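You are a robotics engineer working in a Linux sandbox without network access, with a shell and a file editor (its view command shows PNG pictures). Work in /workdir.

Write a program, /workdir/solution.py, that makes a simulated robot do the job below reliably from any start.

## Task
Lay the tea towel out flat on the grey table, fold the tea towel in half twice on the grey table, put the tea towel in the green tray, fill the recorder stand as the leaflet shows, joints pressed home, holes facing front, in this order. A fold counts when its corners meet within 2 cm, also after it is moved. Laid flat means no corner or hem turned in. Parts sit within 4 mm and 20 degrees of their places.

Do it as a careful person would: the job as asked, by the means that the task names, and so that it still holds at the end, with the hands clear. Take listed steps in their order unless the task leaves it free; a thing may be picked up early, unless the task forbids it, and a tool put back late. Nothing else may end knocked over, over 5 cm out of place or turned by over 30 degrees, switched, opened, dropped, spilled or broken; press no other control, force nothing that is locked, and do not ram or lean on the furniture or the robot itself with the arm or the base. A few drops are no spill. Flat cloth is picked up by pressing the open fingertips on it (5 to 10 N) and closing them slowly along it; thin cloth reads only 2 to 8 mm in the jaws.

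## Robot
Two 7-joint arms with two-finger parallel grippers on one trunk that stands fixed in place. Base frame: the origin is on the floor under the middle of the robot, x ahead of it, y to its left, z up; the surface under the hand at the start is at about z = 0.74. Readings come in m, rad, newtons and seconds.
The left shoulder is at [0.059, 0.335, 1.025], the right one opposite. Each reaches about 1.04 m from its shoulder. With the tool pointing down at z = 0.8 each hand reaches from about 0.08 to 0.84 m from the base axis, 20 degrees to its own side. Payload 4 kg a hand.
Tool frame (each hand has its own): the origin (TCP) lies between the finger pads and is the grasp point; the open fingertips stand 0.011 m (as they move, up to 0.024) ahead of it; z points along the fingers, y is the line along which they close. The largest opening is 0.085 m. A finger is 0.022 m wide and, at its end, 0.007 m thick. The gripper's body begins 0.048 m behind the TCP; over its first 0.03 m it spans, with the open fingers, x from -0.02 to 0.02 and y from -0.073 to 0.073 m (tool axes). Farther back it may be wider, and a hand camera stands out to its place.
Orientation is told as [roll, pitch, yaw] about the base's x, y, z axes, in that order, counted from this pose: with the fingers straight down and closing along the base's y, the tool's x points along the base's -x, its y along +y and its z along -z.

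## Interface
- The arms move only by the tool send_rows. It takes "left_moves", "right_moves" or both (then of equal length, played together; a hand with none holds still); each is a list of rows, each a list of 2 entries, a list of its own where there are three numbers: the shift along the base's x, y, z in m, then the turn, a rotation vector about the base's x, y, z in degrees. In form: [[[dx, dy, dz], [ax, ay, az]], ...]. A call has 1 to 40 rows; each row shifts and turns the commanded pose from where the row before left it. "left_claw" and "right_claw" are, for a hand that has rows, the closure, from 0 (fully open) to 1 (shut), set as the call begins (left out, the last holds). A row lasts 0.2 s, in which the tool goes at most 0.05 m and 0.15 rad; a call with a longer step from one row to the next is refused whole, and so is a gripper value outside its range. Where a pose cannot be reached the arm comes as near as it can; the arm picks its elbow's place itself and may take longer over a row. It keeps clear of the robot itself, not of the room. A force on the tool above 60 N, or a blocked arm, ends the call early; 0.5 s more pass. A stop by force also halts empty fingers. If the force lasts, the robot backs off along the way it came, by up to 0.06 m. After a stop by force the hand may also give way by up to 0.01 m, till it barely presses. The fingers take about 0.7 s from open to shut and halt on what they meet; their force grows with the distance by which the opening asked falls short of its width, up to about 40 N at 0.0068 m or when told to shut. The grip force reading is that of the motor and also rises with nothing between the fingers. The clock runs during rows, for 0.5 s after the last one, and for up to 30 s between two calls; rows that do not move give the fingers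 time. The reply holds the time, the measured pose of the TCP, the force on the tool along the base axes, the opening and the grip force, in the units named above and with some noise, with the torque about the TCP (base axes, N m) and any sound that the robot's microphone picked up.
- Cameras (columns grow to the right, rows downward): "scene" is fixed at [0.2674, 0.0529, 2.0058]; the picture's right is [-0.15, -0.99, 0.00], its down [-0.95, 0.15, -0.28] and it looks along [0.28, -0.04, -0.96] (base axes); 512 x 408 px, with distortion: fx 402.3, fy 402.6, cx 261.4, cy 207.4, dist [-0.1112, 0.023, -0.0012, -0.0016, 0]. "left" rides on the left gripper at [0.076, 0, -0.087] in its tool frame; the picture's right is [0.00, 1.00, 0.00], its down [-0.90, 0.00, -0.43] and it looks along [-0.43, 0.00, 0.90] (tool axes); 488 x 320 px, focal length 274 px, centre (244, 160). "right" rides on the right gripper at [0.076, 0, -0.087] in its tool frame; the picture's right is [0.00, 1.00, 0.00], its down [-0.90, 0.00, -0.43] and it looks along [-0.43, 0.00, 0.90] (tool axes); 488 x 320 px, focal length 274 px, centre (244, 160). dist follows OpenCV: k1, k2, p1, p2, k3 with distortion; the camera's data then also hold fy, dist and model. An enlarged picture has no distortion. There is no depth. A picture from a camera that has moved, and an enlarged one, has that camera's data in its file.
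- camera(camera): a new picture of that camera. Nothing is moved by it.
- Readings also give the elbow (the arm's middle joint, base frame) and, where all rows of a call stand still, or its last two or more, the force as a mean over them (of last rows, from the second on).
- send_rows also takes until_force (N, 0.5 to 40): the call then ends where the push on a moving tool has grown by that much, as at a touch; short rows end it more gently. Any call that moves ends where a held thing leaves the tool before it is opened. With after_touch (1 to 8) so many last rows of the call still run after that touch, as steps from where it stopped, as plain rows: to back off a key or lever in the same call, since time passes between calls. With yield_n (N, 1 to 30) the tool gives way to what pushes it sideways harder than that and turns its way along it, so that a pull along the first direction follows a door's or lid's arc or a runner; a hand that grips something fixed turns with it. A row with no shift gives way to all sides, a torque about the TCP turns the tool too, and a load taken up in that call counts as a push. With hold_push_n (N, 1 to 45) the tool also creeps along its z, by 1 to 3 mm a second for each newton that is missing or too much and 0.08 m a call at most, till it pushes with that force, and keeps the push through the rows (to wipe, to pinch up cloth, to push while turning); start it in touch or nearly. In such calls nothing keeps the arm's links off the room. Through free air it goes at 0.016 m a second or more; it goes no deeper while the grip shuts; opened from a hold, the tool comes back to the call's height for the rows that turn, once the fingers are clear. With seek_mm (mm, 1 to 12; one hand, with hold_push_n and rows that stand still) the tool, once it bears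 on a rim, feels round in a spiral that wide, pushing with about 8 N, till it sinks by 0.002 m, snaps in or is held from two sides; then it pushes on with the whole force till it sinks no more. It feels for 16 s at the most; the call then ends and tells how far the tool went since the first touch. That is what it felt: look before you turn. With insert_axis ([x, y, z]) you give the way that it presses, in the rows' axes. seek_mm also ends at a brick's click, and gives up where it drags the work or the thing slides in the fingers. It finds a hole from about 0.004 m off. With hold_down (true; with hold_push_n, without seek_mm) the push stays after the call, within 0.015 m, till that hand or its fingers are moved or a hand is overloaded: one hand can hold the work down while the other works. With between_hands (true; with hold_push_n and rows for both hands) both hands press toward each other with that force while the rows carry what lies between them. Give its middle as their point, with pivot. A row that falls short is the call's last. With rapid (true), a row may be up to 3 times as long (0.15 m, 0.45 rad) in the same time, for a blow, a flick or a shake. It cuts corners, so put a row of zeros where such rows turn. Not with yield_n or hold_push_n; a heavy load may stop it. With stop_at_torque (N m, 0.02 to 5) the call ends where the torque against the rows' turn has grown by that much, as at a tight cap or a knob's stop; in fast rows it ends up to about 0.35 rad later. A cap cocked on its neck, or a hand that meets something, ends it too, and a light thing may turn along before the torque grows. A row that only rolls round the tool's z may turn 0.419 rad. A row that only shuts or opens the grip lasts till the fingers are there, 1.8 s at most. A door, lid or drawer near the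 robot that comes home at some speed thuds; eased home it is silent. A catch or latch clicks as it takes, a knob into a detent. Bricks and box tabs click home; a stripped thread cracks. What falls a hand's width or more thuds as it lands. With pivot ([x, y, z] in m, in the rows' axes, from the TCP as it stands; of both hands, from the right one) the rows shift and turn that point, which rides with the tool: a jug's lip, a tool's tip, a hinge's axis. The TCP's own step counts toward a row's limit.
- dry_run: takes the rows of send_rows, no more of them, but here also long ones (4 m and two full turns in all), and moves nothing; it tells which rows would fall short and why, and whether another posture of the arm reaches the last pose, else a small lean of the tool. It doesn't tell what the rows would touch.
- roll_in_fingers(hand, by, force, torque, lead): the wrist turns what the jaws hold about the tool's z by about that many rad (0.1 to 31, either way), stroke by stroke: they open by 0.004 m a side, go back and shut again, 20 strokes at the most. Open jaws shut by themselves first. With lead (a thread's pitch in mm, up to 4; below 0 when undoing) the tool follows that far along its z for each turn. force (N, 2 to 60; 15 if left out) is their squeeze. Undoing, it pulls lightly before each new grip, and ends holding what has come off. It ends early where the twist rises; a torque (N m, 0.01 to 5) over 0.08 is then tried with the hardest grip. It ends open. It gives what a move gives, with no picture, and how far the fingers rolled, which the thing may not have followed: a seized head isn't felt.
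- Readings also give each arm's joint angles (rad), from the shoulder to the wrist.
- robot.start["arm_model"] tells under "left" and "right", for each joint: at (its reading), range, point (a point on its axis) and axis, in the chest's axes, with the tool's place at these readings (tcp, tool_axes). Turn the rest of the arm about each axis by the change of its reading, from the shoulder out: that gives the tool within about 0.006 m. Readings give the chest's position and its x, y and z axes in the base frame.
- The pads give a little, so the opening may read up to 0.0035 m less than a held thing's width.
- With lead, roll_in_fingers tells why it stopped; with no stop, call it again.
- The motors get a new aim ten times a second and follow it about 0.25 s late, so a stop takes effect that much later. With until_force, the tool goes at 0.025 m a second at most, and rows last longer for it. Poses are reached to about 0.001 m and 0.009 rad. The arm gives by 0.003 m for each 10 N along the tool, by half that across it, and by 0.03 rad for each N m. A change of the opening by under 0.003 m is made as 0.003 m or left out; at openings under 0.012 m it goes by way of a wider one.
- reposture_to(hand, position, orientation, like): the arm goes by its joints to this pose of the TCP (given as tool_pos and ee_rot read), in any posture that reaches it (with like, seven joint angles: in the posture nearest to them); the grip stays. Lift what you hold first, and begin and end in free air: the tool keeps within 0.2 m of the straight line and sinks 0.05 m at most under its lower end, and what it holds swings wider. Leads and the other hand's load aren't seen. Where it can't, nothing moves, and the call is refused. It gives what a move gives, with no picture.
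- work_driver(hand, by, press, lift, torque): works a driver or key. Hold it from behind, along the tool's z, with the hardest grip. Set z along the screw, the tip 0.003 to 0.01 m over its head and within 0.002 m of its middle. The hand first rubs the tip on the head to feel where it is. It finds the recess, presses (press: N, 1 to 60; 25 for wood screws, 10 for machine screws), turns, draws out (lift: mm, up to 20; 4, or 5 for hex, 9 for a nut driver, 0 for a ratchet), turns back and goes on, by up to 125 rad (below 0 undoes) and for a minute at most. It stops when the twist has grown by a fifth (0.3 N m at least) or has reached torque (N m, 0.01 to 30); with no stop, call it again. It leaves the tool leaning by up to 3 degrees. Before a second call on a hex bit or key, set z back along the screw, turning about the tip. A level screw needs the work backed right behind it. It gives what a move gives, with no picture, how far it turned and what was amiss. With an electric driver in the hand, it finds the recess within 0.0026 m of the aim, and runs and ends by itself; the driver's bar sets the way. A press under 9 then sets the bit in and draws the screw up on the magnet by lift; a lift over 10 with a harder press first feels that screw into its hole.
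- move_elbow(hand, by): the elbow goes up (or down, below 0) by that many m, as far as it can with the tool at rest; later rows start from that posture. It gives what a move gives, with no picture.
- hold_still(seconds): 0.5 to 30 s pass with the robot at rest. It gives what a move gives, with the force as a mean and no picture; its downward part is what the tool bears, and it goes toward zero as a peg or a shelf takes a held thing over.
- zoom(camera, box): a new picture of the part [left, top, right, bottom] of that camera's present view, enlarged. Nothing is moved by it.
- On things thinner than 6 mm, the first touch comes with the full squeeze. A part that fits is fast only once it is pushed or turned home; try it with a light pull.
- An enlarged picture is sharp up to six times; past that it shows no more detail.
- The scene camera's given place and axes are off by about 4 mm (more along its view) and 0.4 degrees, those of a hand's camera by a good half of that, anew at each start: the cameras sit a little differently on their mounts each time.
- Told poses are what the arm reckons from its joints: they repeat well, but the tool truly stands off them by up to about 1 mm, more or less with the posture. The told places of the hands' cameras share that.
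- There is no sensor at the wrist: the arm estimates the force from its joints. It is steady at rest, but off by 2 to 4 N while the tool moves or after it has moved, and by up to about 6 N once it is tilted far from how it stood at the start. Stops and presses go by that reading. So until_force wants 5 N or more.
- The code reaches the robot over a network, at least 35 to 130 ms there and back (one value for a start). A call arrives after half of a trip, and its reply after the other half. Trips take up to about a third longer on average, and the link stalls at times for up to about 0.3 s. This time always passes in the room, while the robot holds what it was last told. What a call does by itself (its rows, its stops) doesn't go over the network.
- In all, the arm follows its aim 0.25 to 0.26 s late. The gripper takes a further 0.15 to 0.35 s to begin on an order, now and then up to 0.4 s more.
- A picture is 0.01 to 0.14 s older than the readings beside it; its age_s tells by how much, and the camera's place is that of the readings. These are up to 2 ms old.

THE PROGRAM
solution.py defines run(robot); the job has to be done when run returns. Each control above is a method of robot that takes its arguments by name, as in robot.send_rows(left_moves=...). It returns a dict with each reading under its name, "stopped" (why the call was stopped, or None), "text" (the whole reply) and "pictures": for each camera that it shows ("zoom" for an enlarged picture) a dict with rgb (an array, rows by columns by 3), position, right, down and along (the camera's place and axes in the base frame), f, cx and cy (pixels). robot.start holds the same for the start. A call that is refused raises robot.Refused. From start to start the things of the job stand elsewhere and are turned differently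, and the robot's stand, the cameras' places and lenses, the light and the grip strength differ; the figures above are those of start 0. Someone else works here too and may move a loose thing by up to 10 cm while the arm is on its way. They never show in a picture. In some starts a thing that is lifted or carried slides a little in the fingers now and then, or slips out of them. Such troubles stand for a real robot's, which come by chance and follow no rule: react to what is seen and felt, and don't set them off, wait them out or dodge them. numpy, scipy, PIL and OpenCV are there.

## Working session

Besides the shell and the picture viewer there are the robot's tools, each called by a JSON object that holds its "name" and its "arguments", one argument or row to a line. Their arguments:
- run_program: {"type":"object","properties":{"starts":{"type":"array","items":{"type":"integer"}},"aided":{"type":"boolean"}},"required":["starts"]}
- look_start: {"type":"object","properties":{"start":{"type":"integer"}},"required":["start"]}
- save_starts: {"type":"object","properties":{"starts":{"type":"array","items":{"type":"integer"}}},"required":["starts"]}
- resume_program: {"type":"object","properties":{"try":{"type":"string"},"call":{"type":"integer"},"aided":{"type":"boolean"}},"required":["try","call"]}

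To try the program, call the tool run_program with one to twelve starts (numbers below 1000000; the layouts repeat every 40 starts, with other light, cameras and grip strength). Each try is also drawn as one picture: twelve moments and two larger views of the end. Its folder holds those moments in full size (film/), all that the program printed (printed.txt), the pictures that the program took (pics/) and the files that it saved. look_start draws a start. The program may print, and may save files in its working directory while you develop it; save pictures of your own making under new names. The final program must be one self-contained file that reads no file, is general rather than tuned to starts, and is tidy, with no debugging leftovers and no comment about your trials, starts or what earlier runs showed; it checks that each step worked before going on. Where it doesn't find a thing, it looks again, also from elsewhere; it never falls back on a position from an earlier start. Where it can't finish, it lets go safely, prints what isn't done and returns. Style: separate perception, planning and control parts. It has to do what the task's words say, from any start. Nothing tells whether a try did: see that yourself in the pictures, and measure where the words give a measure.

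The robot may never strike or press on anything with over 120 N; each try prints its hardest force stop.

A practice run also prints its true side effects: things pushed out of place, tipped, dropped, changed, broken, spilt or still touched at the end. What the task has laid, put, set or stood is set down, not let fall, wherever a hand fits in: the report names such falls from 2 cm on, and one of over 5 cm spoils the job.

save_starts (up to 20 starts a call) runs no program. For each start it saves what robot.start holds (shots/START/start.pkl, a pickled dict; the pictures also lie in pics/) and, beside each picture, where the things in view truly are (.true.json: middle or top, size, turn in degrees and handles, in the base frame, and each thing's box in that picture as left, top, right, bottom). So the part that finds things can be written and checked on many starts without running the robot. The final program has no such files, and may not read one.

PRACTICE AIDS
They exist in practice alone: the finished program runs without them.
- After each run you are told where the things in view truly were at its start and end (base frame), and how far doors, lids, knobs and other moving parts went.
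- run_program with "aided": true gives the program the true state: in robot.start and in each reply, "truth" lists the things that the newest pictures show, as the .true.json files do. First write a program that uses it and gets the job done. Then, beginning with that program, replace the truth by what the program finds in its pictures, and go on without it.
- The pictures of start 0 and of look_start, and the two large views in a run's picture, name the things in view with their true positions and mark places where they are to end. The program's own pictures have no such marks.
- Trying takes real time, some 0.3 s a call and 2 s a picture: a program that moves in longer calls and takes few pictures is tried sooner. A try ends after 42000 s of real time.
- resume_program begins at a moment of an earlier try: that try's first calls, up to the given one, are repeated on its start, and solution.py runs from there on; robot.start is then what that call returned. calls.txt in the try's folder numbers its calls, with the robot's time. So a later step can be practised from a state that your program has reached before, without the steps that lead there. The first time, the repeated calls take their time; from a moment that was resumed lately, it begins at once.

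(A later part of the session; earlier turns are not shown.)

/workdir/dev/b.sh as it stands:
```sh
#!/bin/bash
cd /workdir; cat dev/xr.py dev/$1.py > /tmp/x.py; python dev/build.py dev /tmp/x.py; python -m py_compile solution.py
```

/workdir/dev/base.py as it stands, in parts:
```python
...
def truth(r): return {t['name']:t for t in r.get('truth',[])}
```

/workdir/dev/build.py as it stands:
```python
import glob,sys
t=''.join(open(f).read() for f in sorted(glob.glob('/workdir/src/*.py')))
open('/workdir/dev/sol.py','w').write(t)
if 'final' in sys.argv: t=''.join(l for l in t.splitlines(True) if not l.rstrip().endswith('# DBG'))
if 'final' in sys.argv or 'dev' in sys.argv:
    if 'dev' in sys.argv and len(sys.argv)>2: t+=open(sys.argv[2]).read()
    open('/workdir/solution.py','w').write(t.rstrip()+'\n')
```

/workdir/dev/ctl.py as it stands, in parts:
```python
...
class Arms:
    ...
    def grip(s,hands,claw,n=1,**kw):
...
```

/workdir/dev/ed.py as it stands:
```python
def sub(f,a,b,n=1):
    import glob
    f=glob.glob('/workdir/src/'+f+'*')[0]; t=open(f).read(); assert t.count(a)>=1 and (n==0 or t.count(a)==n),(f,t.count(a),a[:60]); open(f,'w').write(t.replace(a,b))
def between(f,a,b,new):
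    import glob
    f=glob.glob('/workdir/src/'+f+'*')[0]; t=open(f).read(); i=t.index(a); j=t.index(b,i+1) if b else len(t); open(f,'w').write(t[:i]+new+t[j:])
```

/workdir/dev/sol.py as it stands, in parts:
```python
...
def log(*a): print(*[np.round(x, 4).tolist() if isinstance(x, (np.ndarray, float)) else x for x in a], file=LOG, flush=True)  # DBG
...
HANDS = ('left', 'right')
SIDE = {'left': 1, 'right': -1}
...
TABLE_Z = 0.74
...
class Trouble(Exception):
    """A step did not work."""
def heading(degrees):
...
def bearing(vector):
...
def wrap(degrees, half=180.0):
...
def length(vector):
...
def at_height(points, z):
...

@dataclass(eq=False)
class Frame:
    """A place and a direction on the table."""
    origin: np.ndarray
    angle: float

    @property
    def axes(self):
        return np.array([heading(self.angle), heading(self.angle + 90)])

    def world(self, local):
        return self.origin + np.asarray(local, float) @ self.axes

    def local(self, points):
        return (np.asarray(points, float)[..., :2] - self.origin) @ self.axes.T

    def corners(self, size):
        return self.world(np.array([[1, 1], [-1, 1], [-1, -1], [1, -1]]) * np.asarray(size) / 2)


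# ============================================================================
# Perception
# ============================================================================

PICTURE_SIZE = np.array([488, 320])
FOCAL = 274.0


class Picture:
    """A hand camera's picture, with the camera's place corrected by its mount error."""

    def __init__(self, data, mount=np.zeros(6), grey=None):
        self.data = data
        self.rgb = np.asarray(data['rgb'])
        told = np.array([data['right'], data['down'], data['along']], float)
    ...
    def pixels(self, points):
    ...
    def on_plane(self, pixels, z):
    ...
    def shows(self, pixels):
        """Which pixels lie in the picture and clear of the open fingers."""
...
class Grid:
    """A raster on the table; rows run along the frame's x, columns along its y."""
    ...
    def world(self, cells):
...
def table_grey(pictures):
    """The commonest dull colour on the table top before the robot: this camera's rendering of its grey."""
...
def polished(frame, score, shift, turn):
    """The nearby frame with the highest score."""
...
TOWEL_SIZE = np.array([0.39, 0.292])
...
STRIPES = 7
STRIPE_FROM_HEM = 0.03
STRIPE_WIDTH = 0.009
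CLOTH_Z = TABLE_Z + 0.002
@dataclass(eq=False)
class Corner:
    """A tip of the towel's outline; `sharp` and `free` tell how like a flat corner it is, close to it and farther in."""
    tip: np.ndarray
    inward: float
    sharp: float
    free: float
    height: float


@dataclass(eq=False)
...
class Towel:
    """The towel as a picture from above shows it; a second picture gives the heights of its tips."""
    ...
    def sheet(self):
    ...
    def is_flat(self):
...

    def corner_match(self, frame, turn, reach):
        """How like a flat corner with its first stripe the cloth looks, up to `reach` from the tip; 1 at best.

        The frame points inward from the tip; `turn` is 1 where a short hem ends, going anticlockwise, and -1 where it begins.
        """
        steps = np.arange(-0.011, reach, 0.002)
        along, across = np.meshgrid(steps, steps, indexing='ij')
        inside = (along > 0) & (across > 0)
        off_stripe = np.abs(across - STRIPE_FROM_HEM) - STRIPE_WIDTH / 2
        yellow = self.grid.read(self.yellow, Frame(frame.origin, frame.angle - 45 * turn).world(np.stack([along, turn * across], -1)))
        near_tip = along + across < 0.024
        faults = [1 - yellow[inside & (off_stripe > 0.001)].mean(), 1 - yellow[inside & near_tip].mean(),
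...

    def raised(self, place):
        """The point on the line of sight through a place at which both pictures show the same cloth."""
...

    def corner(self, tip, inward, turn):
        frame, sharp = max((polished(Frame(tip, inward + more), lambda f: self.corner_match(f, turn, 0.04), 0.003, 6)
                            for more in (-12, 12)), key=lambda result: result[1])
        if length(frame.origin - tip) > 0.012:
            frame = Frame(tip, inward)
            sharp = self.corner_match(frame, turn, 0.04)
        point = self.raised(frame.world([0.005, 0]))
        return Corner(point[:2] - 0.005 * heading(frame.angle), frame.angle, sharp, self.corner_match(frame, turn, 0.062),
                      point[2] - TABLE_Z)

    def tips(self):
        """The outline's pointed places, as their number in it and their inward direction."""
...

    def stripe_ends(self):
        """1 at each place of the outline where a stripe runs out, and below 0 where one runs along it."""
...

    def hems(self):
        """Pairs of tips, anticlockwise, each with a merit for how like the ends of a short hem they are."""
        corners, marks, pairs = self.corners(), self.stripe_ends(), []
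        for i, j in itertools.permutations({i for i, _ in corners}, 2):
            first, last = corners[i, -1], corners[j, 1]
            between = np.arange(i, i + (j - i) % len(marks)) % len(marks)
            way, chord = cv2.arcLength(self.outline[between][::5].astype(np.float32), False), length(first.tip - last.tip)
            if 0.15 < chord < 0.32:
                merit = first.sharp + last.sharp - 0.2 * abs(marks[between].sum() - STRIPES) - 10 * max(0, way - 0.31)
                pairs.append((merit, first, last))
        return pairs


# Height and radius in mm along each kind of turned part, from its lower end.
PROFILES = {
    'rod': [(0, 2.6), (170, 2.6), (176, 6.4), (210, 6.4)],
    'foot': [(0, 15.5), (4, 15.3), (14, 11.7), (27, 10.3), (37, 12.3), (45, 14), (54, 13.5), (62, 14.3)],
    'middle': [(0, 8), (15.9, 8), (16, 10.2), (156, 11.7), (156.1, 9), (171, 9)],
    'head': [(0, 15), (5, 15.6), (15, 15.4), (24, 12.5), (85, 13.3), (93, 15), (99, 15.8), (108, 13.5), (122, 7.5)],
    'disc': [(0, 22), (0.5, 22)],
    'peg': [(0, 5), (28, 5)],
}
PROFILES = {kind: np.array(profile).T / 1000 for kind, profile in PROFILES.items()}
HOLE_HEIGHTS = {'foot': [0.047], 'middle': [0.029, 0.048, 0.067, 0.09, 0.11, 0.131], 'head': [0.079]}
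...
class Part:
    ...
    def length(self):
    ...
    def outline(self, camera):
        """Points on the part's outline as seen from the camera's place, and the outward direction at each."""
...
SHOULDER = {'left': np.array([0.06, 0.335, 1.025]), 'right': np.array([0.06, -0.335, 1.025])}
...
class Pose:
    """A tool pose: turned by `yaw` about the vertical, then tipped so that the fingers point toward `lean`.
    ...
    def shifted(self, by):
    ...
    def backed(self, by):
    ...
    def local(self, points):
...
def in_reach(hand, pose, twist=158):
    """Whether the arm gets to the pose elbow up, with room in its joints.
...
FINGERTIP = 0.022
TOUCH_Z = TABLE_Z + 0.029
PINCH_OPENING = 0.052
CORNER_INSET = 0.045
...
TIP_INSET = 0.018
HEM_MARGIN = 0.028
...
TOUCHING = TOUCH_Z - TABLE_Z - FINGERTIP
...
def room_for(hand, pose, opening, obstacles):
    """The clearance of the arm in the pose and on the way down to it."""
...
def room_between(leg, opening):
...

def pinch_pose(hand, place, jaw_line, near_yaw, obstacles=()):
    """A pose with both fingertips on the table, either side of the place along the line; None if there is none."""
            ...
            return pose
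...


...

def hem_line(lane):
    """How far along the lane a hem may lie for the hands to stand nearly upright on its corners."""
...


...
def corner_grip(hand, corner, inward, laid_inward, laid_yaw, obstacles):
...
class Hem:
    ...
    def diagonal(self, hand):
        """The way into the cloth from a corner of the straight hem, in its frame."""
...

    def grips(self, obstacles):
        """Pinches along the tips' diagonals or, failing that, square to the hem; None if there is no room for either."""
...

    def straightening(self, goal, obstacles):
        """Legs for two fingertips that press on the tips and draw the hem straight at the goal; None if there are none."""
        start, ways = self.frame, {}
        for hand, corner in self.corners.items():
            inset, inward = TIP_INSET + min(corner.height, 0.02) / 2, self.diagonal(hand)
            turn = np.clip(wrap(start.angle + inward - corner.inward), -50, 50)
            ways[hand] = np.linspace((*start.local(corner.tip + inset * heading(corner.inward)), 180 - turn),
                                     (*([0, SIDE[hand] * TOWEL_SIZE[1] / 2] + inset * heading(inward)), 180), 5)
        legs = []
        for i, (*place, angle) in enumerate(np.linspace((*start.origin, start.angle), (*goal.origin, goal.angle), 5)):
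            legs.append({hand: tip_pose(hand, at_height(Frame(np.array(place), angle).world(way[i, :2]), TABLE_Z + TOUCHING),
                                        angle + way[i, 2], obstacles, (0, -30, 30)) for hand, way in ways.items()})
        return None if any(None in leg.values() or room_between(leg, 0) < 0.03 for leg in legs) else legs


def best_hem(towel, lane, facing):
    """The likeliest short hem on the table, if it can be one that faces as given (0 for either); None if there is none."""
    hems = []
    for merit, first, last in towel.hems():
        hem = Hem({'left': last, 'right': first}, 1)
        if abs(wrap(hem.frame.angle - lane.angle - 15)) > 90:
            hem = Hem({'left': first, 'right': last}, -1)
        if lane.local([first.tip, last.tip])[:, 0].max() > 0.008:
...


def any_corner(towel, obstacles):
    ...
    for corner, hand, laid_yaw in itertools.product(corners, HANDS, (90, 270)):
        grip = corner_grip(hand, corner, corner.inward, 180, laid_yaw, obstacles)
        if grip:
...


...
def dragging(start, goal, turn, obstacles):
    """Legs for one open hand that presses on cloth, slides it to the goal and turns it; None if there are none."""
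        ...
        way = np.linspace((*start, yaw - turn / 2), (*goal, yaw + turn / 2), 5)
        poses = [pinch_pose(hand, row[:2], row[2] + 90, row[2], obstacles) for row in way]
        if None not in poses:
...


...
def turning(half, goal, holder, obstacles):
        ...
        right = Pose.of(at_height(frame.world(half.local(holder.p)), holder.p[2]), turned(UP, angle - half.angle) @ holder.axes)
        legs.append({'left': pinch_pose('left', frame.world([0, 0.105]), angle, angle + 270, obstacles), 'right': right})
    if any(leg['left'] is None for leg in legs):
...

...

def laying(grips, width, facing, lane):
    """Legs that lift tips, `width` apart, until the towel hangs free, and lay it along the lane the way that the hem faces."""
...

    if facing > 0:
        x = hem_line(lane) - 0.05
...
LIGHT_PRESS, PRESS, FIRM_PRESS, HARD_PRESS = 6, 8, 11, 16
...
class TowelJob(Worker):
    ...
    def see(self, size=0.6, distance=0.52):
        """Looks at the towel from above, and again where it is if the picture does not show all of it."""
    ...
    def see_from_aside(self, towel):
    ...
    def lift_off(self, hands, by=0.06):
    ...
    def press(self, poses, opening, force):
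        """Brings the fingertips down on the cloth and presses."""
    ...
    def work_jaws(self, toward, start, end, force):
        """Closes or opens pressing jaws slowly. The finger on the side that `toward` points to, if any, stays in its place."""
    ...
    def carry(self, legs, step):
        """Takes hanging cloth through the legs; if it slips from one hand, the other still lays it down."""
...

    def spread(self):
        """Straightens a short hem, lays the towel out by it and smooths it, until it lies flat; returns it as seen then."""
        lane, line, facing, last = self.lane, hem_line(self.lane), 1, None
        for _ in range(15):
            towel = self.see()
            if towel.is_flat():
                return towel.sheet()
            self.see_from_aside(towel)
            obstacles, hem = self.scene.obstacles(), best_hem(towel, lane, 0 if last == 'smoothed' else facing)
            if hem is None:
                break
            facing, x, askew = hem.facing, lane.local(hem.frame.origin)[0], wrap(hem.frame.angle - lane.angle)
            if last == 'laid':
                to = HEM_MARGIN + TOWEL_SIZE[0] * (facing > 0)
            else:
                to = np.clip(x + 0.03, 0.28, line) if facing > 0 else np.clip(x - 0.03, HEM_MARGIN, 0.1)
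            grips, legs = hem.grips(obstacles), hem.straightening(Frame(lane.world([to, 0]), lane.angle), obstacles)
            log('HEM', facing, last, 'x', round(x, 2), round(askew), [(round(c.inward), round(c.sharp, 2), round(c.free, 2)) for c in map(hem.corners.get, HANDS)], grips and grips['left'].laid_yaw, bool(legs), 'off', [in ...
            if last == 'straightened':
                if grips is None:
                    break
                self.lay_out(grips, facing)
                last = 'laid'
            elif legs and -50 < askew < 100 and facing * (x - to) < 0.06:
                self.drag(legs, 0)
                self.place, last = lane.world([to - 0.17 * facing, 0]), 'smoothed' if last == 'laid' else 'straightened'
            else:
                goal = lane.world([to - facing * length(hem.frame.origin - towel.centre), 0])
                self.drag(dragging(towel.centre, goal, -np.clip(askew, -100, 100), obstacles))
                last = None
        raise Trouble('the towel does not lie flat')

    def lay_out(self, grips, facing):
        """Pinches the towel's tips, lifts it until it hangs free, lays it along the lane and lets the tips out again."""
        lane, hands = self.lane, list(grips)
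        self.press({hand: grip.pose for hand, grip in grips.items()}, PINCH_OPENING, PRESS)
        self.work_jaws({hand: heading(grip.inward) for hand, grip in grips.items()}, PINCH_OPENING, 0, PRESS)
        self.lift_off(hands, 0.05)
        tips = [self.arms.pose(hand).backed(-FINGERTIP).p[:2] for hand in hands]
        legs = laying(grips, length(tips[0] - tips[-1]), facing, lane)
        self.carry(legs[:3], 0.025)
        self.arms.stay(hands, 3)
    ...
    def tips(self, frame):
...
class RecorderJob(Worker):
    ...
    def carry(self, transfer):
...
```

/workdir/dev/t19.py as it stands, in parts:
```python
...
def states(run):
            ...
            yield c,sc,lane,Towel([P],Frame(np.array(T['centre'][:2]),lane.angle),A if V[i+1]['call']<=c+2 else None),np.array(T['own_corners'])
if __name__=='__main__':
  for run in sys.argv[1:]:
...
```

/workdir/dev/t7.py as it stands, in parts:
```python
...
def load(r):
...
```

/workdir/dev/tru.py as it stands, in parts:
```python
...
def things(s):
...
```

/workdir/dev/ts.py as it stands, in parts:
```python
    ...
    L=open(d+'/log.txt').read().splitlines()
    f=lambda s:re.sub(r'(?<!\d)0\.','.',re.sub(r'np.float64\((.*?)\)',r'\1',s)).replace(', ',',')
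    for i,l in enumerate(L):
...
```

```bash
cd /workdir && python - <<'E'
import sys; sys.path.insert(0,'dev')
from ed import *
sub('30',"STRIPE_FROM_HEM = 0.03\nSTRIPE_WIDTH = 0.009","OUTER_STRIPES = (0.024, 0.033)\nSTRIPE_WIDTH = 0.011")
sub('30',"def corner_match(self, frame, turn, reach):","def corner_match(self, frame, turn, stripe, reach=0.044):")
sub('30',"np.abs(across - STRIPE_FROM_HEM)","np.abs(across - stripe)")
between('30',"    def corner(self, tip","    def tips(","""    def corner(self, tip, inward, turn):
        fits = []
        for stripe, more in itertools.product(OUTER_STRIPES, (-12, 12)):
            frame = polished(Frame(tip, inward + more), lambda f: self.corner_match(f, turn, stripe), 0.003, 6)[0]
            fits.append((frame if length(frame.origin - tip) < 0.012 else Frame(tip, inward), turn, stripe))
        fit = max(fits, key=lambda fit: self.corner_match(*fit))
        point, inward = self.raised(fit[0].world([0.005, 0])), fit[0].angle
        return Corner(point[:2] - 0.005 * heading(inward), inward, self.corner_match(*fit), self.corner_match(*fit, 0.06),
                      point[2] - TABLE_Z)

""")
E
dev/b.sh x6; cd dev; time python t19.py 073_start13 073_start5 073_start17 073_start22 073_start30 073_start9 070_start1 | cut -c1-112
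```

```text
13 38 1.09 3@60 s.82 f.77, 2@4 s.67 f.41 c165 a33 || .46 1@57 s.02 f-.16, 0@2 s.84 f.55 c164 a-107 || .09 0@48 s
13 47 1.23 3@66 s.77 f.72, 2@3 s.87 f.81 c192 a4 || .99 1@1 s.73 f.32, 0@3 s.86 f.77 c153 a-107 || .88 3@82 s.34
13 58 .99 3@55 s.75 f.49, 2@4 s.64 f.57 c214 a7 || .74 1@1 s.48 f.11, 0@3 s.86 f.77 c153 a-107 || .66 3@95 s.42 
5 38 1.06 3@82 s.66 f.50, 2@3 s.62 f.42 c256 a45 || .77 3@66 s.35 f-.18, 2@3 s.62 f.42 c227 a36 || .76 3@110 s.7
5 49 1.09 1@0 s.63 f.48, 0@1 s.86 f.54 c164 a-116 || 1.01 2@1 s.35 f.28, 0@1 s.86 f.54 c168 a-106 || .82 3@104 s
5 62 .89 3@71 s.34 f.17, 2@0 s.68 f.46 c251 a20 || .79 1@5 s.52 f.47, 0@1 s.86 f.63 c177 a-121 || .49 3@60 s.01 
17 37 1.01 3@19 s.53 f.49, 2@10 s.68 f.54 c210 a53 || .52 3@3 s-.16 f-.19, 2@10 s.68 f.54 c211 a60 || .12 2@8 s.
17 48 .96 3@27 s.45 f.35, 2@3 s.70 f.44 c242 a10 || .94 3@50 s.39 f.34, 2@3 s.70 f.44 c259 a26 || .56 3@8 s-.14 
22 37 .70 3@4 s.25 f.01, 2@9 s.45 f.42 c229 a53 || .58 3@48 s.33 f.13, 2@9 s.45 f.42 c211 a40 || .37 3@45 s.22 f
22 48 1.60 3@1 s.83 f.69, 2@3 s.77 f.57 c287 a4 || .47 2@2 s.20 f.19, 0@2 s.87 f.88 c217 a-89 || -1.29 1@64 s.74
22 78 1.64 3@1 s.82 f.71, 2@0 s.82 f.72 c286 a-2 || .96 1@6 s.80 f.72, 0@27 s.36 f.34 c263 a171 || .57 3@46 s-.1
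30 36 .85 3@39 s.07 f-.25, 2@3 s.83 f.71 c240 a37 || .28 3@81 s-.15 f-.28, 2@3 s.83 f.71 c175 a10 || .19 0@24 s.
30 47 1.15 3@43 s.55 f.36, 2@2 s.73 f.61 c296 a2 || .48 2@37 s.43 f.04, 0@0 s.86 f.83 c218 a-131 || .36 2@3 s.30
30 77 1.46 1@34 s.79 f.67, 0@12 s.86 f.86 c249 a178 || 1.05 3@41 s.51 f.39, 2@5 s.74 f.46 c273 a0 || .59 3@41 s.
30 93 1.32 1@1 s.84 f.76, 0@9 s.48 f.35 c282 a168 || 1.31 1@1 s.84 f.76, 0@27 s.47 f.34 c293 a162 || 1.10 3@41 s
30 104 1.66 1@1 s.80 f.74, 0@3 s.86 f.85 c287 a-175 || 1.20 3@38 s.47 f.33, 2@3 s.83 f.80 c299 a14 || .38 3@49 s
9 37 1.57 3@1 s.72 f.47, 2@1 s.85 f.70 c233 a64 || .49 3@1 s.72 f.47, 2@72 s.17 f.06 c204 a81 || .45 3@1 s.72 f.
9 48 1.41 3@0 s.86 f.82, 2@1 s.56 f.48 c286 a-1 || -.26 2@1 s.31 f.26, 0@29 s.43 f.19 c183 a-107 || -.75 0@30 s.
9 76 1.45 1@14 s.77 f.75, 0@1 s.88 f.88 c261 a-167 || 1.30 3@1 s.88 f.87, 2@0 s.62 f.38 c266 a-2 || .45 3@1 s.88
9 87 1.67 3@1 s.87 f.87, 2@2 s.80 f.70 c290 a0 || 1.48 1@14 s.80 f.78, 0@3 s.88 f.87 c261 a-176 || 1.20 3@1 s.87
1 38 1.57 3@1 s.88 f.71, 2@3 s.69 f.58 c233 a30 || 1.08 3@1 s.88 f.71, 2@71 s.60 f.45 c200 a47 || .71 3@1 s.88 f
1 49 1.62 3@1 s.84 f.80, 2@0 s.78 f.47 c290 a0 || .23 2@1 s.25 f.22, 0@1 s.87 f.74 c268 a-98 || -.05 2@1 s.25 f.
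1 76 1.65 1@13 s.81 f.78, 0@19 s.84 f.76 c292 a-179 || 1.45 3@0 s.86 f.81, 2@3 s.59 f.53 c291 a0 || -.63 2@3 s.3
real	0m20.004s
user	0m20.031s
sys	0m0.202s
```

{"name": "resume_program", "arguments": {
  "try": "073_start17",
  "call": 35,
  "aided": true
}}

```text
start 17: the program ran to its end; ended at 125 s after 24 calls; force stops 0; side effects: none; picture: runs/087_start17/film.png
truly, at the start (base frame, m): tea towel middle [0.715, -0.043, 0.758], its own corners [[0.623, -0.118, 0.75], [0.679, -0.055, 0.741], [0.857, -0.073, 0.763], [0.68, 0.064, 0.741]], 26% lying open; grey table top [0.748, -0.027, 0.74], turned -97.0 degrees; towel tray top [0.741, 0.332, 0.744], turned -108.0 degrees; recorder stand middle [0.641, -0.19, 0.765], turned -98.0 degrees; cleaning rod middle [0.767, -0.416, 0.855], turned -95.0 degrees; cream foot joint middle [0.578, -0.337, 0.781], turned -95.0 degrees; red foot joint middle [0.508, -0.399, 0.781], turned -95.0 degrees; blue foot joint middle [0.514, -0.332, 0.781], turned -95.0 degrees; cream middle joint middle [0.636, -0.411, 0.835], turned -95.0 degrees; cream head joint middle [0.706, -0.348, 0.811], turned -95.0 degrees; red middle joint middle [0.7, -0.416, 0.835], turned -95.0 degrees; red head joint middle [0.642, -0.343, 0.811], turned -95.0 degrees; blue middle joint middle [0.769, -0.354, 0.835], turned -95.0 degrees; blue head joint middle [0.572, -0.405, 0.811], turned -95.0 degrees; drying board middle [0.639, -0.377, 0.759], turned -95.0 degrees
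truly, at the end (base frame, m): tea towel middle [0.653, 0.006, 0.752], its own corners [[0.485, 0.046, 0.763], [0.586, 0.039, 0.741], [0.812, -0.14, 0.742], [0.755, 0.079, 0.741]], 44% lying open; grey table top [0.748, -0.027, 0.74], turned -97.0 degrees; towel tray top [0.651, 0.463, 0.744], turned -97.0 degrees; recorder stand middle [0.641, -0.19, 0.765], turned -98.0 degrees; cleaning rod middle [0.767, -0.416, 0.855], turned -95.0 degrees; cream foot joint middle [0.578, -0.337, 0.781], turned -95.0 degrees; red foot joint middle [0.508, -0.399, 0.781], turned -95.0 degrees; blue foot joint middle [0.514, -0.332, 0.781], turned -95.0 degrees; cream middle joint middle [0.636, -0.411, 0.835], turned -95.0 degrees; cream head joint middle [0.706, -0.348, 0.811], turned -95.0 degrees; red middle joint middle [0.7, -0.416, 0.835], turned -95.0 degrees; red head joint middle [0.642, -0.343, 0.811], turned -95.0 degrees; blue middle joint middle [0.769, -0.354, 0.835], turned -95.0 degrees; blue head joint middle [0.572, -0.405, 0.811], turned -95.0 degrees; drying board middle [0.639, -0.377, 0.759], turned -95.0 degrees
```

{"name": "resume_program", "arguments": {
  "try": "073_start30",
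  "call": 34,
  "aided": true
}}

```text
start 30: the program ran to its end; ended at 123 s after 26 calls; force stops 0; side effects: none; picture: runs/088_start30/film.png
truly, at the start (base frame, m): tea towel middle [0.7, 0.054, 0.758], its own corners [[0.591, 0.038, 0.754], [0.673, 0.066, 0.741], [0.827, -0.048, 0.745], [0.727, 0.158, 0.741]], 28% lying open; grey table top [0.76, 0.059, 0.74], turned -94.0 degrees; towel tray top [0.769, 0.455, 0.744], turned -104.0 degrees; recorder stand middle [0.587, -0.104, 0.765], turned -91.0 degrees; cleaning rod middle [0.761, -0.324, 0.855], turned -94.0 degrees; cream foot joint middle [0.56, -0.233, 0.781], turned -121.0 degrees; red foot joint middle [0.503, -0.312, 0.781], turned -94.0 degrees; blue foot joint middle [0.508, -0.244, 0.781], turned -94.0 degrees; cream middle joint middle [0.631, -0.321, 0.835], turned -94.0 degrees; cream head joint middle [0.699, -0.257, 0.811], turned -94.0 degrees; red middle joint middle [0.694, -0.325, 0.835], turned -94.0 degrees; red head joint middle [0.635, -0.253, 0.811], turned -94.0 degrees; blue middle joint middle [0.763, -0.262, 0.835], turned -94.0 degrees; blue head joint middle [0.567, -0.316, 0.811], turned -94.0 degrees; drying board middle [0.633, -0.287, 0.759], turned -94.0 degrees
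truly, at the end (base frame, m): tea towel middle [0.683, 0.13, 0.752], its own corners [[0.504, 0.104, 0.741], [0.607, 0.144, 0.741], [0.76, -0.039, 0.741], [0.845, 0.241, 0.746]], 49% lying open; grey table top [0.76, 0.059, 0.74], turned -94.0 degrees; towel tray top [0.634, 0.543, 0.744], turned -93.0 degrees; recorder stand middle [0.587, -0.104, 0.765], turned -91.0 degrees; cleaning rod middle [0.761, -0.324, 0.855], turned -94.0 degrees; cream foot joint middle [0.56, -0.233, 0.781], turned -121.0 degrees; red foot joint middle [0.503, -0.312, 0.781], turned -94.0 degrees; blue foot joint middle [0.508, -0.244, 0.781], turned -94.0 degrees; cream middle joint middle [0.631, -0.321, 0.835], turned -94.0 degrees; cream head joint middle [0.699, -0.257, 0.811], turned -94.0 degrees; red middle joint middle [0.694, -0.325, 0.835], turned -94.0 degrees; red head joint middle [0.635, -0.253, 0.811], turned -94.0 degrees; blue middle joint middle [0.763, -0.262, 0.835], turned -94.0 degrees; blue head joint middle [0.567, -0.316, 0.811], turned -94.0 degrees; drying board middle [0.633, -0.287, 0.759], turned -94.0 degrees; green tray middle [0.634, 0.543, 0.755], turned -93.0 degrees
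```

```bash
cd /workdir && python dev/ts.py 087 088 | cut -c1-150; python dev/hv.py 6 .7 087_start17:: 088_start30::
```

```text
== 087_start17
  #1  A 0.23 [134, 127, 185, 252, 36, 83] open .26 top .801 [190,180,84,224,238,119]
    NOTE [.4266,-.084] [-.113,.1187]
  #10  A 0.26 open .28 top .798 [214,173,99,188,254,126]
    NOTE [.283,.0116] [.36,-.15]
  #21  A 0.42 [212, 141, 217, 355, 28, 39] open .44 top .785 [272,288,103,226,376,173]
    HEM
  end #23 []
== 088_start30
  #1  A 0.27 [147, 141, 170, 263, 31, 24] open .28 top .802 [181,191,87,229,251,106]
    NOTE [.3903,-.1704] [-.0785,.1956]
  #12  A 0.35 open .36 top .801 [285,144,104,231,229,195]
    NOTE [.296,.0268] [.32,-.15]
  #23  A 0.48 open .49 top .793 [367,238,110,292,293,257]
    HEM
  end #25 []
(308, 1680, 3)
```

View /workdir/view/a.png

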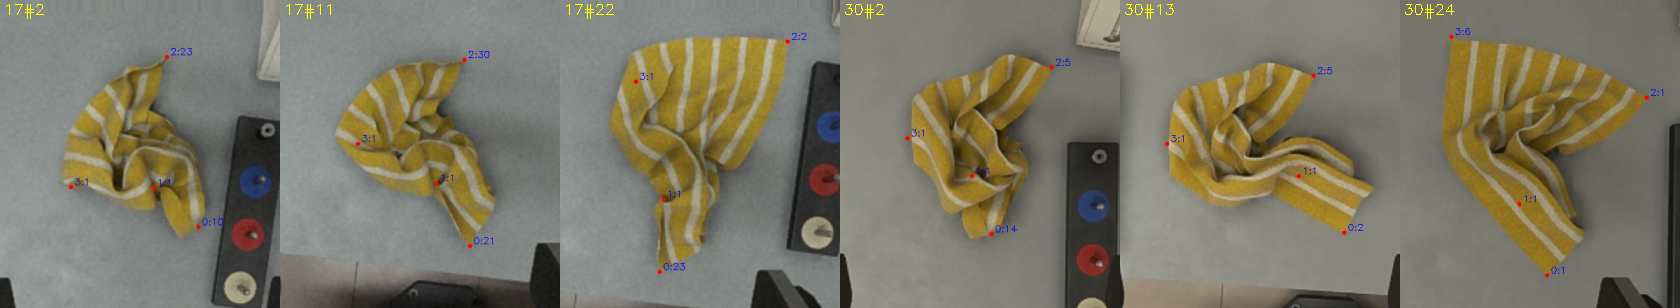

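```bash
cd /workdir/dev; cat > t20.py <<'E'
from t19 import *
import glob; from tru import things; from mont import load
def show(name,tw,C):
    corners, marks, pairs = tw.corners(), tw.stripe_ends(), []
    for i, j in itertools.permutations({i for i, _ in corners}, 2):
        a, b = corners[i, -1], corners[j, 1]; bt = np.arange(i, i + (j - i) % len(marks)) % len(marks)
        way, chord = cv2.arcLength(tw.outline[bt][::5].astype(np.float32), False), length(a.tip - b.tip)
        if .15<chord<.32 and abs(wrap(bearing(b.tip-a.tip)-90-15))<90: pairs.append((a.sharp + b.sharp - 0.2 * abs(marks[bt].sum() - STRIPES) - 10 * max(0, way - 0.31),a,b,way,chord,marks[bt].sum()))
    who=lambda k:'%d@%-3d s%.2f h%2d'%(np.linalg.norm(C[:,:2]-k.tip,axis=1).argmin(),1000*np.linalg.norm(C[:,:2]-k.tip,axis=1).min(),k.sharp,1000*k.height)
    m,a,b,w,c,n=max(pairs,key=lambda p:p[0]); print('%-8s'%name,('%.2f %s, %s c%d w%d n%.1f'%(m,who(b),who(a),1000*c,1000*w,n)).replace('0.','.'))
if __name__=='__main__':
  for run in sys.argv[1:]:
    for c,sc,lane,tw,C in states(run): show(run[9:]+'#%d'%c,tw,C)
E
python t20.py 073_start13 073_start5 073_start17 073_start22 073_start30 073_start9 070_start1 087_start17 088_start30; python - <<'E'
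from t20 import *
for s in (1,2,3,4,6,7,8,9,11,12,14,15,16,19,23,24,26,27,28,31,32,33,34,37,38):
    t=things(s)['tea towel']; C=np.array(t['own_corners']); G=Grid(Frame(np.array(t['centre'][:2]),180),(.36,.3),.005)
    v=max((load(s)['pictures'][h] for h in HANDS),key=lambda v:Picture(v).shows(Picture(v).pixels(at_height(G.points,.75))).mean())
    try: show(str(s),Towel([Picture(v,grey=table_grey([Picture(v)]))],Frame(G.frame.origin,0)),np.array([Picture(v).on_plane(Picture(v).pixels(c),CLOTH_Z) for c in C]))
    except Exception as e: print(s,e)
E
```

```text
13#38    1.09 3@60  s.82 h 4, 2@4   s.67 h 4 c165 w206 n5.0
13#47    1.23 3@66  s.77 h 8, 2@3   s.87 h 2 c192 w206 n5.0
13#58    .99 3@55  s.75 h10, 2@4   s.64 h 4 c214 w212 n5.0
5#38     1.06 3@82  s.66 h 6, 2@3   s.62 h 8 c256 w332 n7.0
5#49     .82 3@104 s.76 h10, 0@72  s.34 h32 c236 w317 n8.0
5#62     .89 3@71  s.34 h 8, 2@0   s.68 h14 c251 w322 n7.0
17#37    1.01 3@19  s.53 h 0, 2@10  s.68 h 6 c210 w239 n6.0
17#48    .96 3@27  s.45 h10, 2@3   s.70 h 0 c242 w242 n6.0
22#37    .70 3@4   s.25 h 0, 2@9   s.45 h 6 c229 w282 n7.0
22#48    1.60 3@1   s.83 h 2, 2@3   s.77 h 6 c287 w290 n7.0
22#78    1.64 3@1   s.82 h 0, 2@0   s.82 h 0 c286 w282 n7.0
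30#36    .85 3@39  s.07 h 2, 2@3   s.83 h 6 c240 w315 n7.0
30#47    1.15 3@43  s.55 h 6, 2@2   s.73 h 4 c296 w322 n7.0
30#77    1.05 3@41  s.51 h 6, 2@5   s.74 h 4 c273 w300 n8.0
30#93    1.10 3@41  s.48 h 6, 2@3   s.85 h 4 c281 w313 n8.0
30#104   1.20 3@38  s.47 h 2, 2@3   s.83 h 2 c299 w319 n7.0
9#37     1.57 3@1   s.72 h 0, 2@1   s.85 h 2 c233 w291 n7.0
9#48     1.41 3@0   s.86 h 0, 2@1   s.56 h 2 c286 w294 n7.0
9#76     1.30 3@1   s.88 h 0, 2@0   s.62 h 2 c266 w279 n6.0
9#87     1.67 3@1   s.87 h 0, 2@2   s.80 h 0 c290 w288 n7.0
1#38     1.57 3@1   s.88 h 0, 2@3   s.69 h14 c233 w296 n7.0
1#49     1.62 3@1   s.84 h 0, 2@0   s.78 h12 c290 w299 n7.0
1#76     1.45 3@0   s.86 h 0, 2@3   s.59 h 4 c291 w295 n7.0
17#22    .92 3@67  s.37 h 2, 2@0   s.83 h 0 c282 w337 n7.0
30#24    1.70 3@3   s.88 h 6, 2@2   s.83 h 2 c290 w297 n7.0
1        .75 3@0   s.87 h 2, 2@14  s-.12 h 2 c241 w293 n7.0
2        .66 3@4   s.07 h 2, 2@6   s.79 h 2 c239 w270 n6.0
3        1.50 3@3   s.80 h 2, 2@8   s.70 h 2 c268 w305 n7.0
4        .85 3@5   s.25 h 2, 2@9   s.81 h 2 c246 w276 n6.0
6        1.32 3@2   s.68 h 2, 2@3   s.84 h 2 c228 w291 n6.0
7        1.67 3@3   s.88 h 2, 2@3   s.80 h 2 c242 w297 n7.0
8        1.19 3@4   s.83 h 2, 2@45  s.59 h 2 c237 w312 n6.0
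9        1.57 3@0   s.76 h 2, 2@0   s.81 h 2 c234 w288 n7.0
11       1.06 3@3   s.84 h 2, 2@32  s.43 h 2 c243 w267 n6.0
12       1.37 3@2   s.78 h 2, 2@3   s.79 h 2 c242 w308 n8.0
14       1.52 3@0   s.86 h 2, 2@11  s.66 h 2 c269 w309 n7.0
15       1.59 3@1   s.81 h 2, 2@3   s.77 h 2 c260 w296 n7.0
16       1.39 3@5   s.72 h 2, 2@9   s.67 h 2 c268 w287 n7.0
19       1.51 3@1   s.89 h 2, 2@7   s.62 h 2 c253 w297 n7.0
23       1.16 3@2   s.82 h 2, 2@4   s.54 h 2 c235 w273 n6.0
24       1.30 3@1   s.69 h 2, 2@5   s.60 h 2 c232 w282 n7.0
26       1.42 3@1   s.87 h 2, 2@6   s.54 h 2 c244 w299 n7.0
27       .27 3@2   s.70 h 2, 2@13  s-.22 h 2 c239 w286 n6.0
28       1.46 3@2   s.71 h 2, 2@2   s.75 h 2 c269 w302 n7.0
31       1.40 3@3   s.89 h 2, 2@10  s.52 h 2 c268 w301 n7.0
32       .88 3@5   s.29 h 2, 2@2   s.79 h 2 c225 w288 n6.0
33       1.60 3@1   s.90 h 2, 2@4   s.70 h 2 c283 w302 n7.0
34       1.05 3@40  s.57 h 2, 2@1   s.68 h 2 c203 w238 n6.0
37       .71 3@4   s.30 h 2, 2@2   s.61 h 2 c222 w272 n6.0
38       1.31 3@2   s.85 h 2, 2@13  s.66 h 2 c243 w262 n6.0
```

```bash
cd /workdir && cp -r src dev/src_ctx12a && python - <<'E'
import sys; sys.path.insert(0,'dev')
from ed import *
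between('30','class Corner:','@dataclass(eq=False)\nclass Sheet','''class Corner:
    """A tip of the towel's outline; `sharp` tells how like a flat corner it is, and is None for a place on a straight hem."""
    tip: np.ndarray
    inward: float
    sharp: float = None
    height: float = 0.0


''')
sub('30',"def corner_match(self, frame, turn, stripe, reach=0.044):","def corner_match(self, frame, turn, stripe):")
sub('30',"with its first stripe the cloth looks, up to `reach` from the tip; 1 at best.","the cloth looks, with its first stripe that far from the side; 1 at best.")
sub('30',"np.arange(-0.011, reach, 0.002)","np.arange(-0.011, 0.044, 0.002)")
between('30',"        return Corner(point[:2]","\n    def tips","        return Corner(point[:2] - 0.005 * heading(inward), inward, self.corner_match(*fit), point[2] - TABLE_Z)\n")
between('30',"    def hems(self):","",'''    def hems(self):
        """Pairs of tips, anticlockwise, with how like the ends of a short hem they are and whether all of it shows."""
        corners, marks, pairs = self.corners(), self.stripe_ends(), []
        for i, j in itertools.permutations({i for i, _ in corners}, 2):
            first, last = corners[i, -1], corners[j, 1]
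            between = np.arange(i, i + (j - i) % len(marks)) % len(marks)
            way, chord = cv2.arcLength(self.outline[between][::5].astype(np.float32), False), length(first.tip - last.tip)
            if 0.15 < chord < 0.32:
                merit = first.sharp + last.sharp - 0.2 * abs(marks[between].sum() - STRIPES) - 10 * max(0, way - 0.31)
                whole = (merit > 1.25 and way > 0.25) or (merit > 0.8 and 0.272 < chord < 0.298 and way < chord + 0.017)
                pairs.append((first, last, merit, whole))
        return pairs

    def along_hem(self, corner, turn):
        """A place on the short hem that leads from a corner, well before the outline bends away from it."""
        start = np.argmin(np.linalg.norm(self.outline - corner.tip, axis=1))
        points = self.outline[(start - turn * np.arange(8, 300, 8)) % len(self.outline)]
        chords = np.linalg.norm(points[1:] - points[0], axis=1)
        straight = np.cumsum(np.linalg.norm(np.diff(points, axis=0), axis=1)) < chords + 0.008
        i = min(np.argmax(chords > np.clip(chords[straight].max() - 0.05, 0.16, 0.22)) + 1, len(points) - 2)
        return Corner(points[i], bearing(points[i + 1] - points[i - 4]) - 90 * turn)

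''')
between('60','def pinch_pose','def hem_line','''def pinch_pose(hand, place, yaw, obstacles=(), near_lean=0):
    """A pose with both fingertips on the table, either side of the place; None if there is none."""
    for more in sorted(range(-44, 45, 2), key=abs):
        pose = Pose(at_height(place, TOUCH_Z), yaw, (near_lean + more) * heading(yaw))
        if in_reach(hand, pose) and room_for(hand, pose, PINCH_OPENING, obstacles) > 0.008:
            return pose
    return None


def tip_pose(hand, point, yaw, obstacles=(), ways=(0,), near_lean=0):
    """A pose with the shut fingertips at the point, leaned no more than need be; None if there is none."""
    outward = bearing(np.asarray(point) - SHOULDER[hand])
    for lean, way in itertools.product(sorted(range(-50, 71, 2), key=abs), ways):
        pose = Pose(point, yaw, lean * heading(outward + way) + near_lean * heading(yaw)).backed(FINGERTIP)
        if in_reach(hand, pose) and (not obstacles or room_for(hand, pose, 0, obstacles) > 0.015):
            return pose
    return None


''')
between('60','@dataclass(eq=False)\nclass Grip','    @property\n    def frame(self):\n        """The middle between the tips','''@dataclass(eq=False)
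class Grip:
    """A pinch at the towel's edge: the pose, the way into the cloth, and that way, the yaw and the lean in the lane."""
    pose: Pose
    inward: float
    laid_inward: float
    laid_yaw: float
    lean: float

    @property
    def place(self):
        """Where the fingertips meet."""
        return self.pose.backed(-FINGERTIP).p[:2] + PINCH_OPENING / 2 * heading(self.inward)


def edge_grip(hand, corner, laid_inward, laid_yaw, obstacles):
    inset, lean = (HEM_INSET, 20) if corner.sharp is None else (CORNER_INSET, 0)
    pose = pinch_pose(hand, corner.tip + inset * heading(corner.inward), laid_yaw + wrap(corner.inward - laid_inward), obstacles, lean)
    return pose and Grip(pose, corner.inward, laid_inward, laid_yaw, lean)


@dataclass(eq=False)
class Hem:
    """Two tips of the towel, by the hand that takes each; `facing` is 1 for a far hem and -1 for a near one."""
    corners: dict
    facing: int
    whole: bool

    @property
    def surer(self):
        """The hand whose tip is more likely a true corner."""
        return max(HANDS, key=lambda hand: self.corners[hand].sharp - 0.1 * SIDE[hand])

''')
between('60','    def grips(self, obstacles):','    def straightening','''    def grips(self, towel, obstacles):
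        """Pinches along the corners' diagonals, or on the hem short of a corner that is hidden; None if there is no room."""
        grips = {}
        for hand, corner in self.corners.items():
            if self.whole or hand == self.surer:
                grips[hand] = edge_grip(hand, corner, self.diagonal(hand), 180 - 45 * self.facing * SIDE[hand], obstacles)
            else:
                place = towel.along_hem(self.corners[self.surer], -SIDE[hand] * self.facing)
                grips[hand] = edge_grip(hand, place, 90 + 90 * self.facing, 180 + 90 * SIDE[hand], obstacles)
        if None in grips.values():
            return None
        shut = {hand: grip.pose.shifted(PINCH_OPENING / 2 * heading(grip.inward)) for hand, grip in grips.items()}
        return grips if room_between(shut, 0) > 0.015 else None

''')
between('60','    def straightening','def best_hem','''    def straightening(self, goal, obstacles):
        """Legs for fingertips that press on the sure corners and draw the hem straight at the goal; None if there are none."""
        start, ways = self.frame, {}
        for hand in HANDS if self.whole else [self.surer]:
            corner, inward = self.corners[hand], self.diagonal(hand)
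            inset, turn = TIP_INSET + min(corner.height, 0.02) / 2, np.clip(wrap(start.angle + inward - corner.inward), -50, 50)
            ways[hand] = np.linspace((*start.local(corner.tip + inset * heading(corner.inward)), 180 - turn),
                                     (*([0, SIDE[hand] * TOWEL_SIZE[1] / 2] + inset * heading(inward)), 180), 5)
        legs = []
        for i, (*place, angle) in enumerate(np.linspace((*start.origin, start.angle), (*goal.origin, goal.angle), 5)):
            legs.append({hand: tip_pose(hand, at_height(Frame(np.array(place), angle).world(way[i, :2]), TABLE_Z + TOUCHING),
                                        angle + way[i, 2], obstacles, (0, -30, 30)) for hand, way in ways.items()})
        return None if any(None in leg.values() or (self.whole and room_between(leg, 0) < 0.03) for leg in legs) else legs


''')
sub('60',"""    for merit, first, last in towel.hems():
        hem = Hem({'left': last, 'right': first}, 1)""","""    for first, last, merit, whole in towel.hems():
        hem = Hem({'left': last, 'right': first}, 1, whole)""")
sub('60',"Hem({'left': first, 'right': last}, -1)","Hem({'left': first, 'right': last}, -1, whole)")
sub('60',"corner_grip(hand, corner, corner.inward, 180, laid_yaw, obstacles)","edge_grip(hand, corner, 180, laid_yaw, obstacles)")
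sub('60',"pinch_pose(hand, row[:2], row[2] + 90, row[2], obstacles)","pinch_pose(hand, row[:2], row[2], obstacles)")
sub('60',"frame.world([0, 0.105]), angle, angle + 270","frame.world([0, 0.105]), angle + 270")
between('60','def laying(','    if facing > 0:','''def laying(grips, facing, lane):
    """Legs that lift the grips until the towel hangs free, and lay it along the lane the way that the hem faces.

    Where a part of the hem hangs loose beyond a grip, the hands drift the other way, so that it trails.
    """
    places = [grip.place for grip in grips.values()]
    width = length(places[0] - places[-1])
    drift = sum(SIDE[hand] * (width / 2 - 0.1) for hand, grip in grips.items() if grip.lean)

    def pose(hand, x, height):
        place = lane.world([x, SIDE[hand] * width / 2 + drift * max(1 - height / 0.13, -1)])
        yaw, lean = lane.angle + grips[hand].laid_yaw, grips[hand].lean
        return tip_pose(hand, at_height(place, TABLE_Z + height), yaw, near_lean=lean) if height else pinch_pose(hand, place, yaw, (), lean)

''')
between('80','    def spread(self):','        self.carry(legs[:3], 0.025)','''    def spread(self):
        """Straightens a short hem, lays the towel out by it and smooths it, until it lies flat; returns it as seen then."""
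        facing, last = 1, None
        for _ in range(20):
            towel = self.see()
            if towel.is_flat():
                return towel.sheet()
            self.see_from_aside(towel)
            hem = best_hem(towel, self.lane, 0 if last == 'smoothed' else facing)
            if hem is None:
                break
            facing, last = hem.facing, self.work_on(towel, hem, last)
        raise Trouble('the towel does not lie flat')

    def work_on(self, towel, hem, last):
        """Takes the step of the spreading that comes after the last one, and returns its name."""
        lane, facing, obstacles = self.lane, hem.facing, self.scene.obstacles()
        x, askew = lane.local(hem.frame.origin)[0], wrap(hem.frame.angle - lane.angle)
        grips = hem.grips(towel, obstacles)
        log('HEM', facing, last, hem.whole or hem.surer, 'x', round(x, 2), round(askew), [(round(c.inward), round(c.sharp, 2)) for c in map(hem.corners.get, HANDS)], bool(grips), 'off', [int(1000 * np.linalg.norm(np.array(self.arms.truth['tea towel']['own_corners'])[:, :2] - c.tip, axis=1).min()) for c in map(hem.corners.get, HANDS) if self.arms.truth])  # DBG
        if grips and (last == 'straightened' or (last == 'pulled' and not hem.whole)):
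            self.lay_out(grips, facing)
            return 'laid'
        if last == 'laid':
            goal = Frame(lane.world([HEM_MARGIN + TOWEL_SIZE[0] * (facing > 0), 0]), lane.angle)
        else:
            goal = Frame(lane.world([np.clip(x + 0.03 * facing, *((0.28, hem_line(lane)) if facing > 0 else (HEM_MARGIN, 0.1))), 0]), lane.angle)
        legs, turn = hem.straightening(goal, obstacles), -np.clip(askew, -100, 100)
        if last == 'laid' and not (legs and hem.whole):
            self.drag(dragging(*(frame.world([-0.05 * facing, 0]) for frame in (hem.frame, goal)), 0, obstacles))
        elif legs and -50 < askew < 100 and (last == 'shifted' or hem.has_room(goal)):
            self.drag(legs, 0)
        else:
            self.drag(dragging(towel.centre, hem.making_room(goal, towel.centre, turn), turn, obstacles))
            return 'shifted'
        self.place = goal.world([-0.17 * facing, 0])
        return 'smoothed' if last == 'laid' else 'straightened' if hem.whole else 'pulled'

    def lay_out(self, grips, facing):
        """Pinches the towel's edge, lifts it until it hangs free, lays it along the lane and lets the edge out again."""
        lane, hands = self.lane, list(grips)
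        legs = laying(grips, facing, lane)
        self.press({hand: grip.pose for hand, grip in grips.items()}, PINCH_OPENING, PRESS)
        self.work_jaws({hand: heading(grip.inward) for hand, grip in grips.items()}, PINCH_OPENING, 0, PRESS)
        self.lift_off(hands, 0.05)
''')
sub('60','''    def grips(self, towel, obstacles):''','''    def has_room(self, goal):
        """Whether drawing the hem to the goal takes it away from the rest of the towel."""
        if self.whole:
            return self.facing * goal.local(self.frame.origin)[0] < 0.06
        x, y = goal.local(self.corners[self.surer].tip)
        return self.facing * x < 0.04 and SIDE[self.surer] * y + self.facing * x < 0.02

    def making_room(self, goal, centre, turn):
        """Where the towel's centre has to go, as it is turned, for the hem to have room."""
        point, place = (self.frame.origin, [0, 0]) if self.whole else (self.corners[self.surer].tip, [-0.05 * self.facing, 0])
        return goal.world(place) - Frame(np.zeros(2), turn).world(point - centre)

    def grips(self, towel, obstacles):''')
E
python dev/build.py; cd dev; cat > t21.py <<'E'
from t19 import *
import sol
class A: truth={}
class J(TowelJob):
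    def lay_out(s,g,f):
        legs=laying(g,f,s.lane); print('     lay',[x.pose for x in g.values()],'w',round(length(g['left'].place-g['right'].place),3),'room',[round(1000*room_between(l,0)) for l in legs],[round(1000*min(room_for(h,p,0,s.scene.obstacles()) for h,p in l.items())) for l in legs])
    def drag(s,legs,o=1): print('     drag',legs and [[(h[0],s.lane.local(p.p).round(2).tolist(),round(p.yaw)) for h,p in l.items()] for l in (legs[0],legs[-1])])
for a in sys.argv[1:]:
    run,*ls=a.split(':')
    for (c,sc,lane,tw,C),last in zip(states(run),ls):
        if last=='-': continue
        j=J(A,sc); print(run,c,end=' ')
        try: j.work_on(tw,best_hem(tw,lane,1),last)
        except Trouble as e: print(e)
E
python t21.py 073_start13::pulled:pulled 073_start5: 073_start17::pulled 073_start22: 073_start30::pulled:laid 073_start9::straightened:laid 087_start17:pulled 088_start30:pulled | sed 's/np.float64//g'
```

```text
073_start13 38 Traceback (most recent call last):
  File "/workdir/dev/t21.py", line 13, in <module>
    try: j.work_on(tw,best_hem(tw,lane,1),last)
         ~~~~~~~~~^^^^^^^^^^^^^^^^^^^^^^^^^^^^^
  File "/workdir/dev/sol.py", line 2029, in work_on
    grips = hem.grips(towel, obstacles)
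  File "/workdir/dev/sol.py", line 1296, in grips
    grips[hand] = edge_grip(hand, place, 90 + 90 * self.facing, 180 + 90 * SIDE[hand], obstacles)
                  ~~~~~~~~~^^^^^^^^^^^^^^^^^^^^^^^^^^^^^^^^^^^^^^^^^^^^^^^^^^^^^^^^^^^^^^^^^^^^^^
  File "/workdir/dev/sol.py", line 1249, in edge_grip
    inset, lean = (HEM_INSET, 20) if corner.sharp is None else (CORNER_INSET, 0)
                   ^^^^^^^^^
NameError: name 'HEM_INSET' is not defined. Did you mean: 'TIP_INSET'?
```

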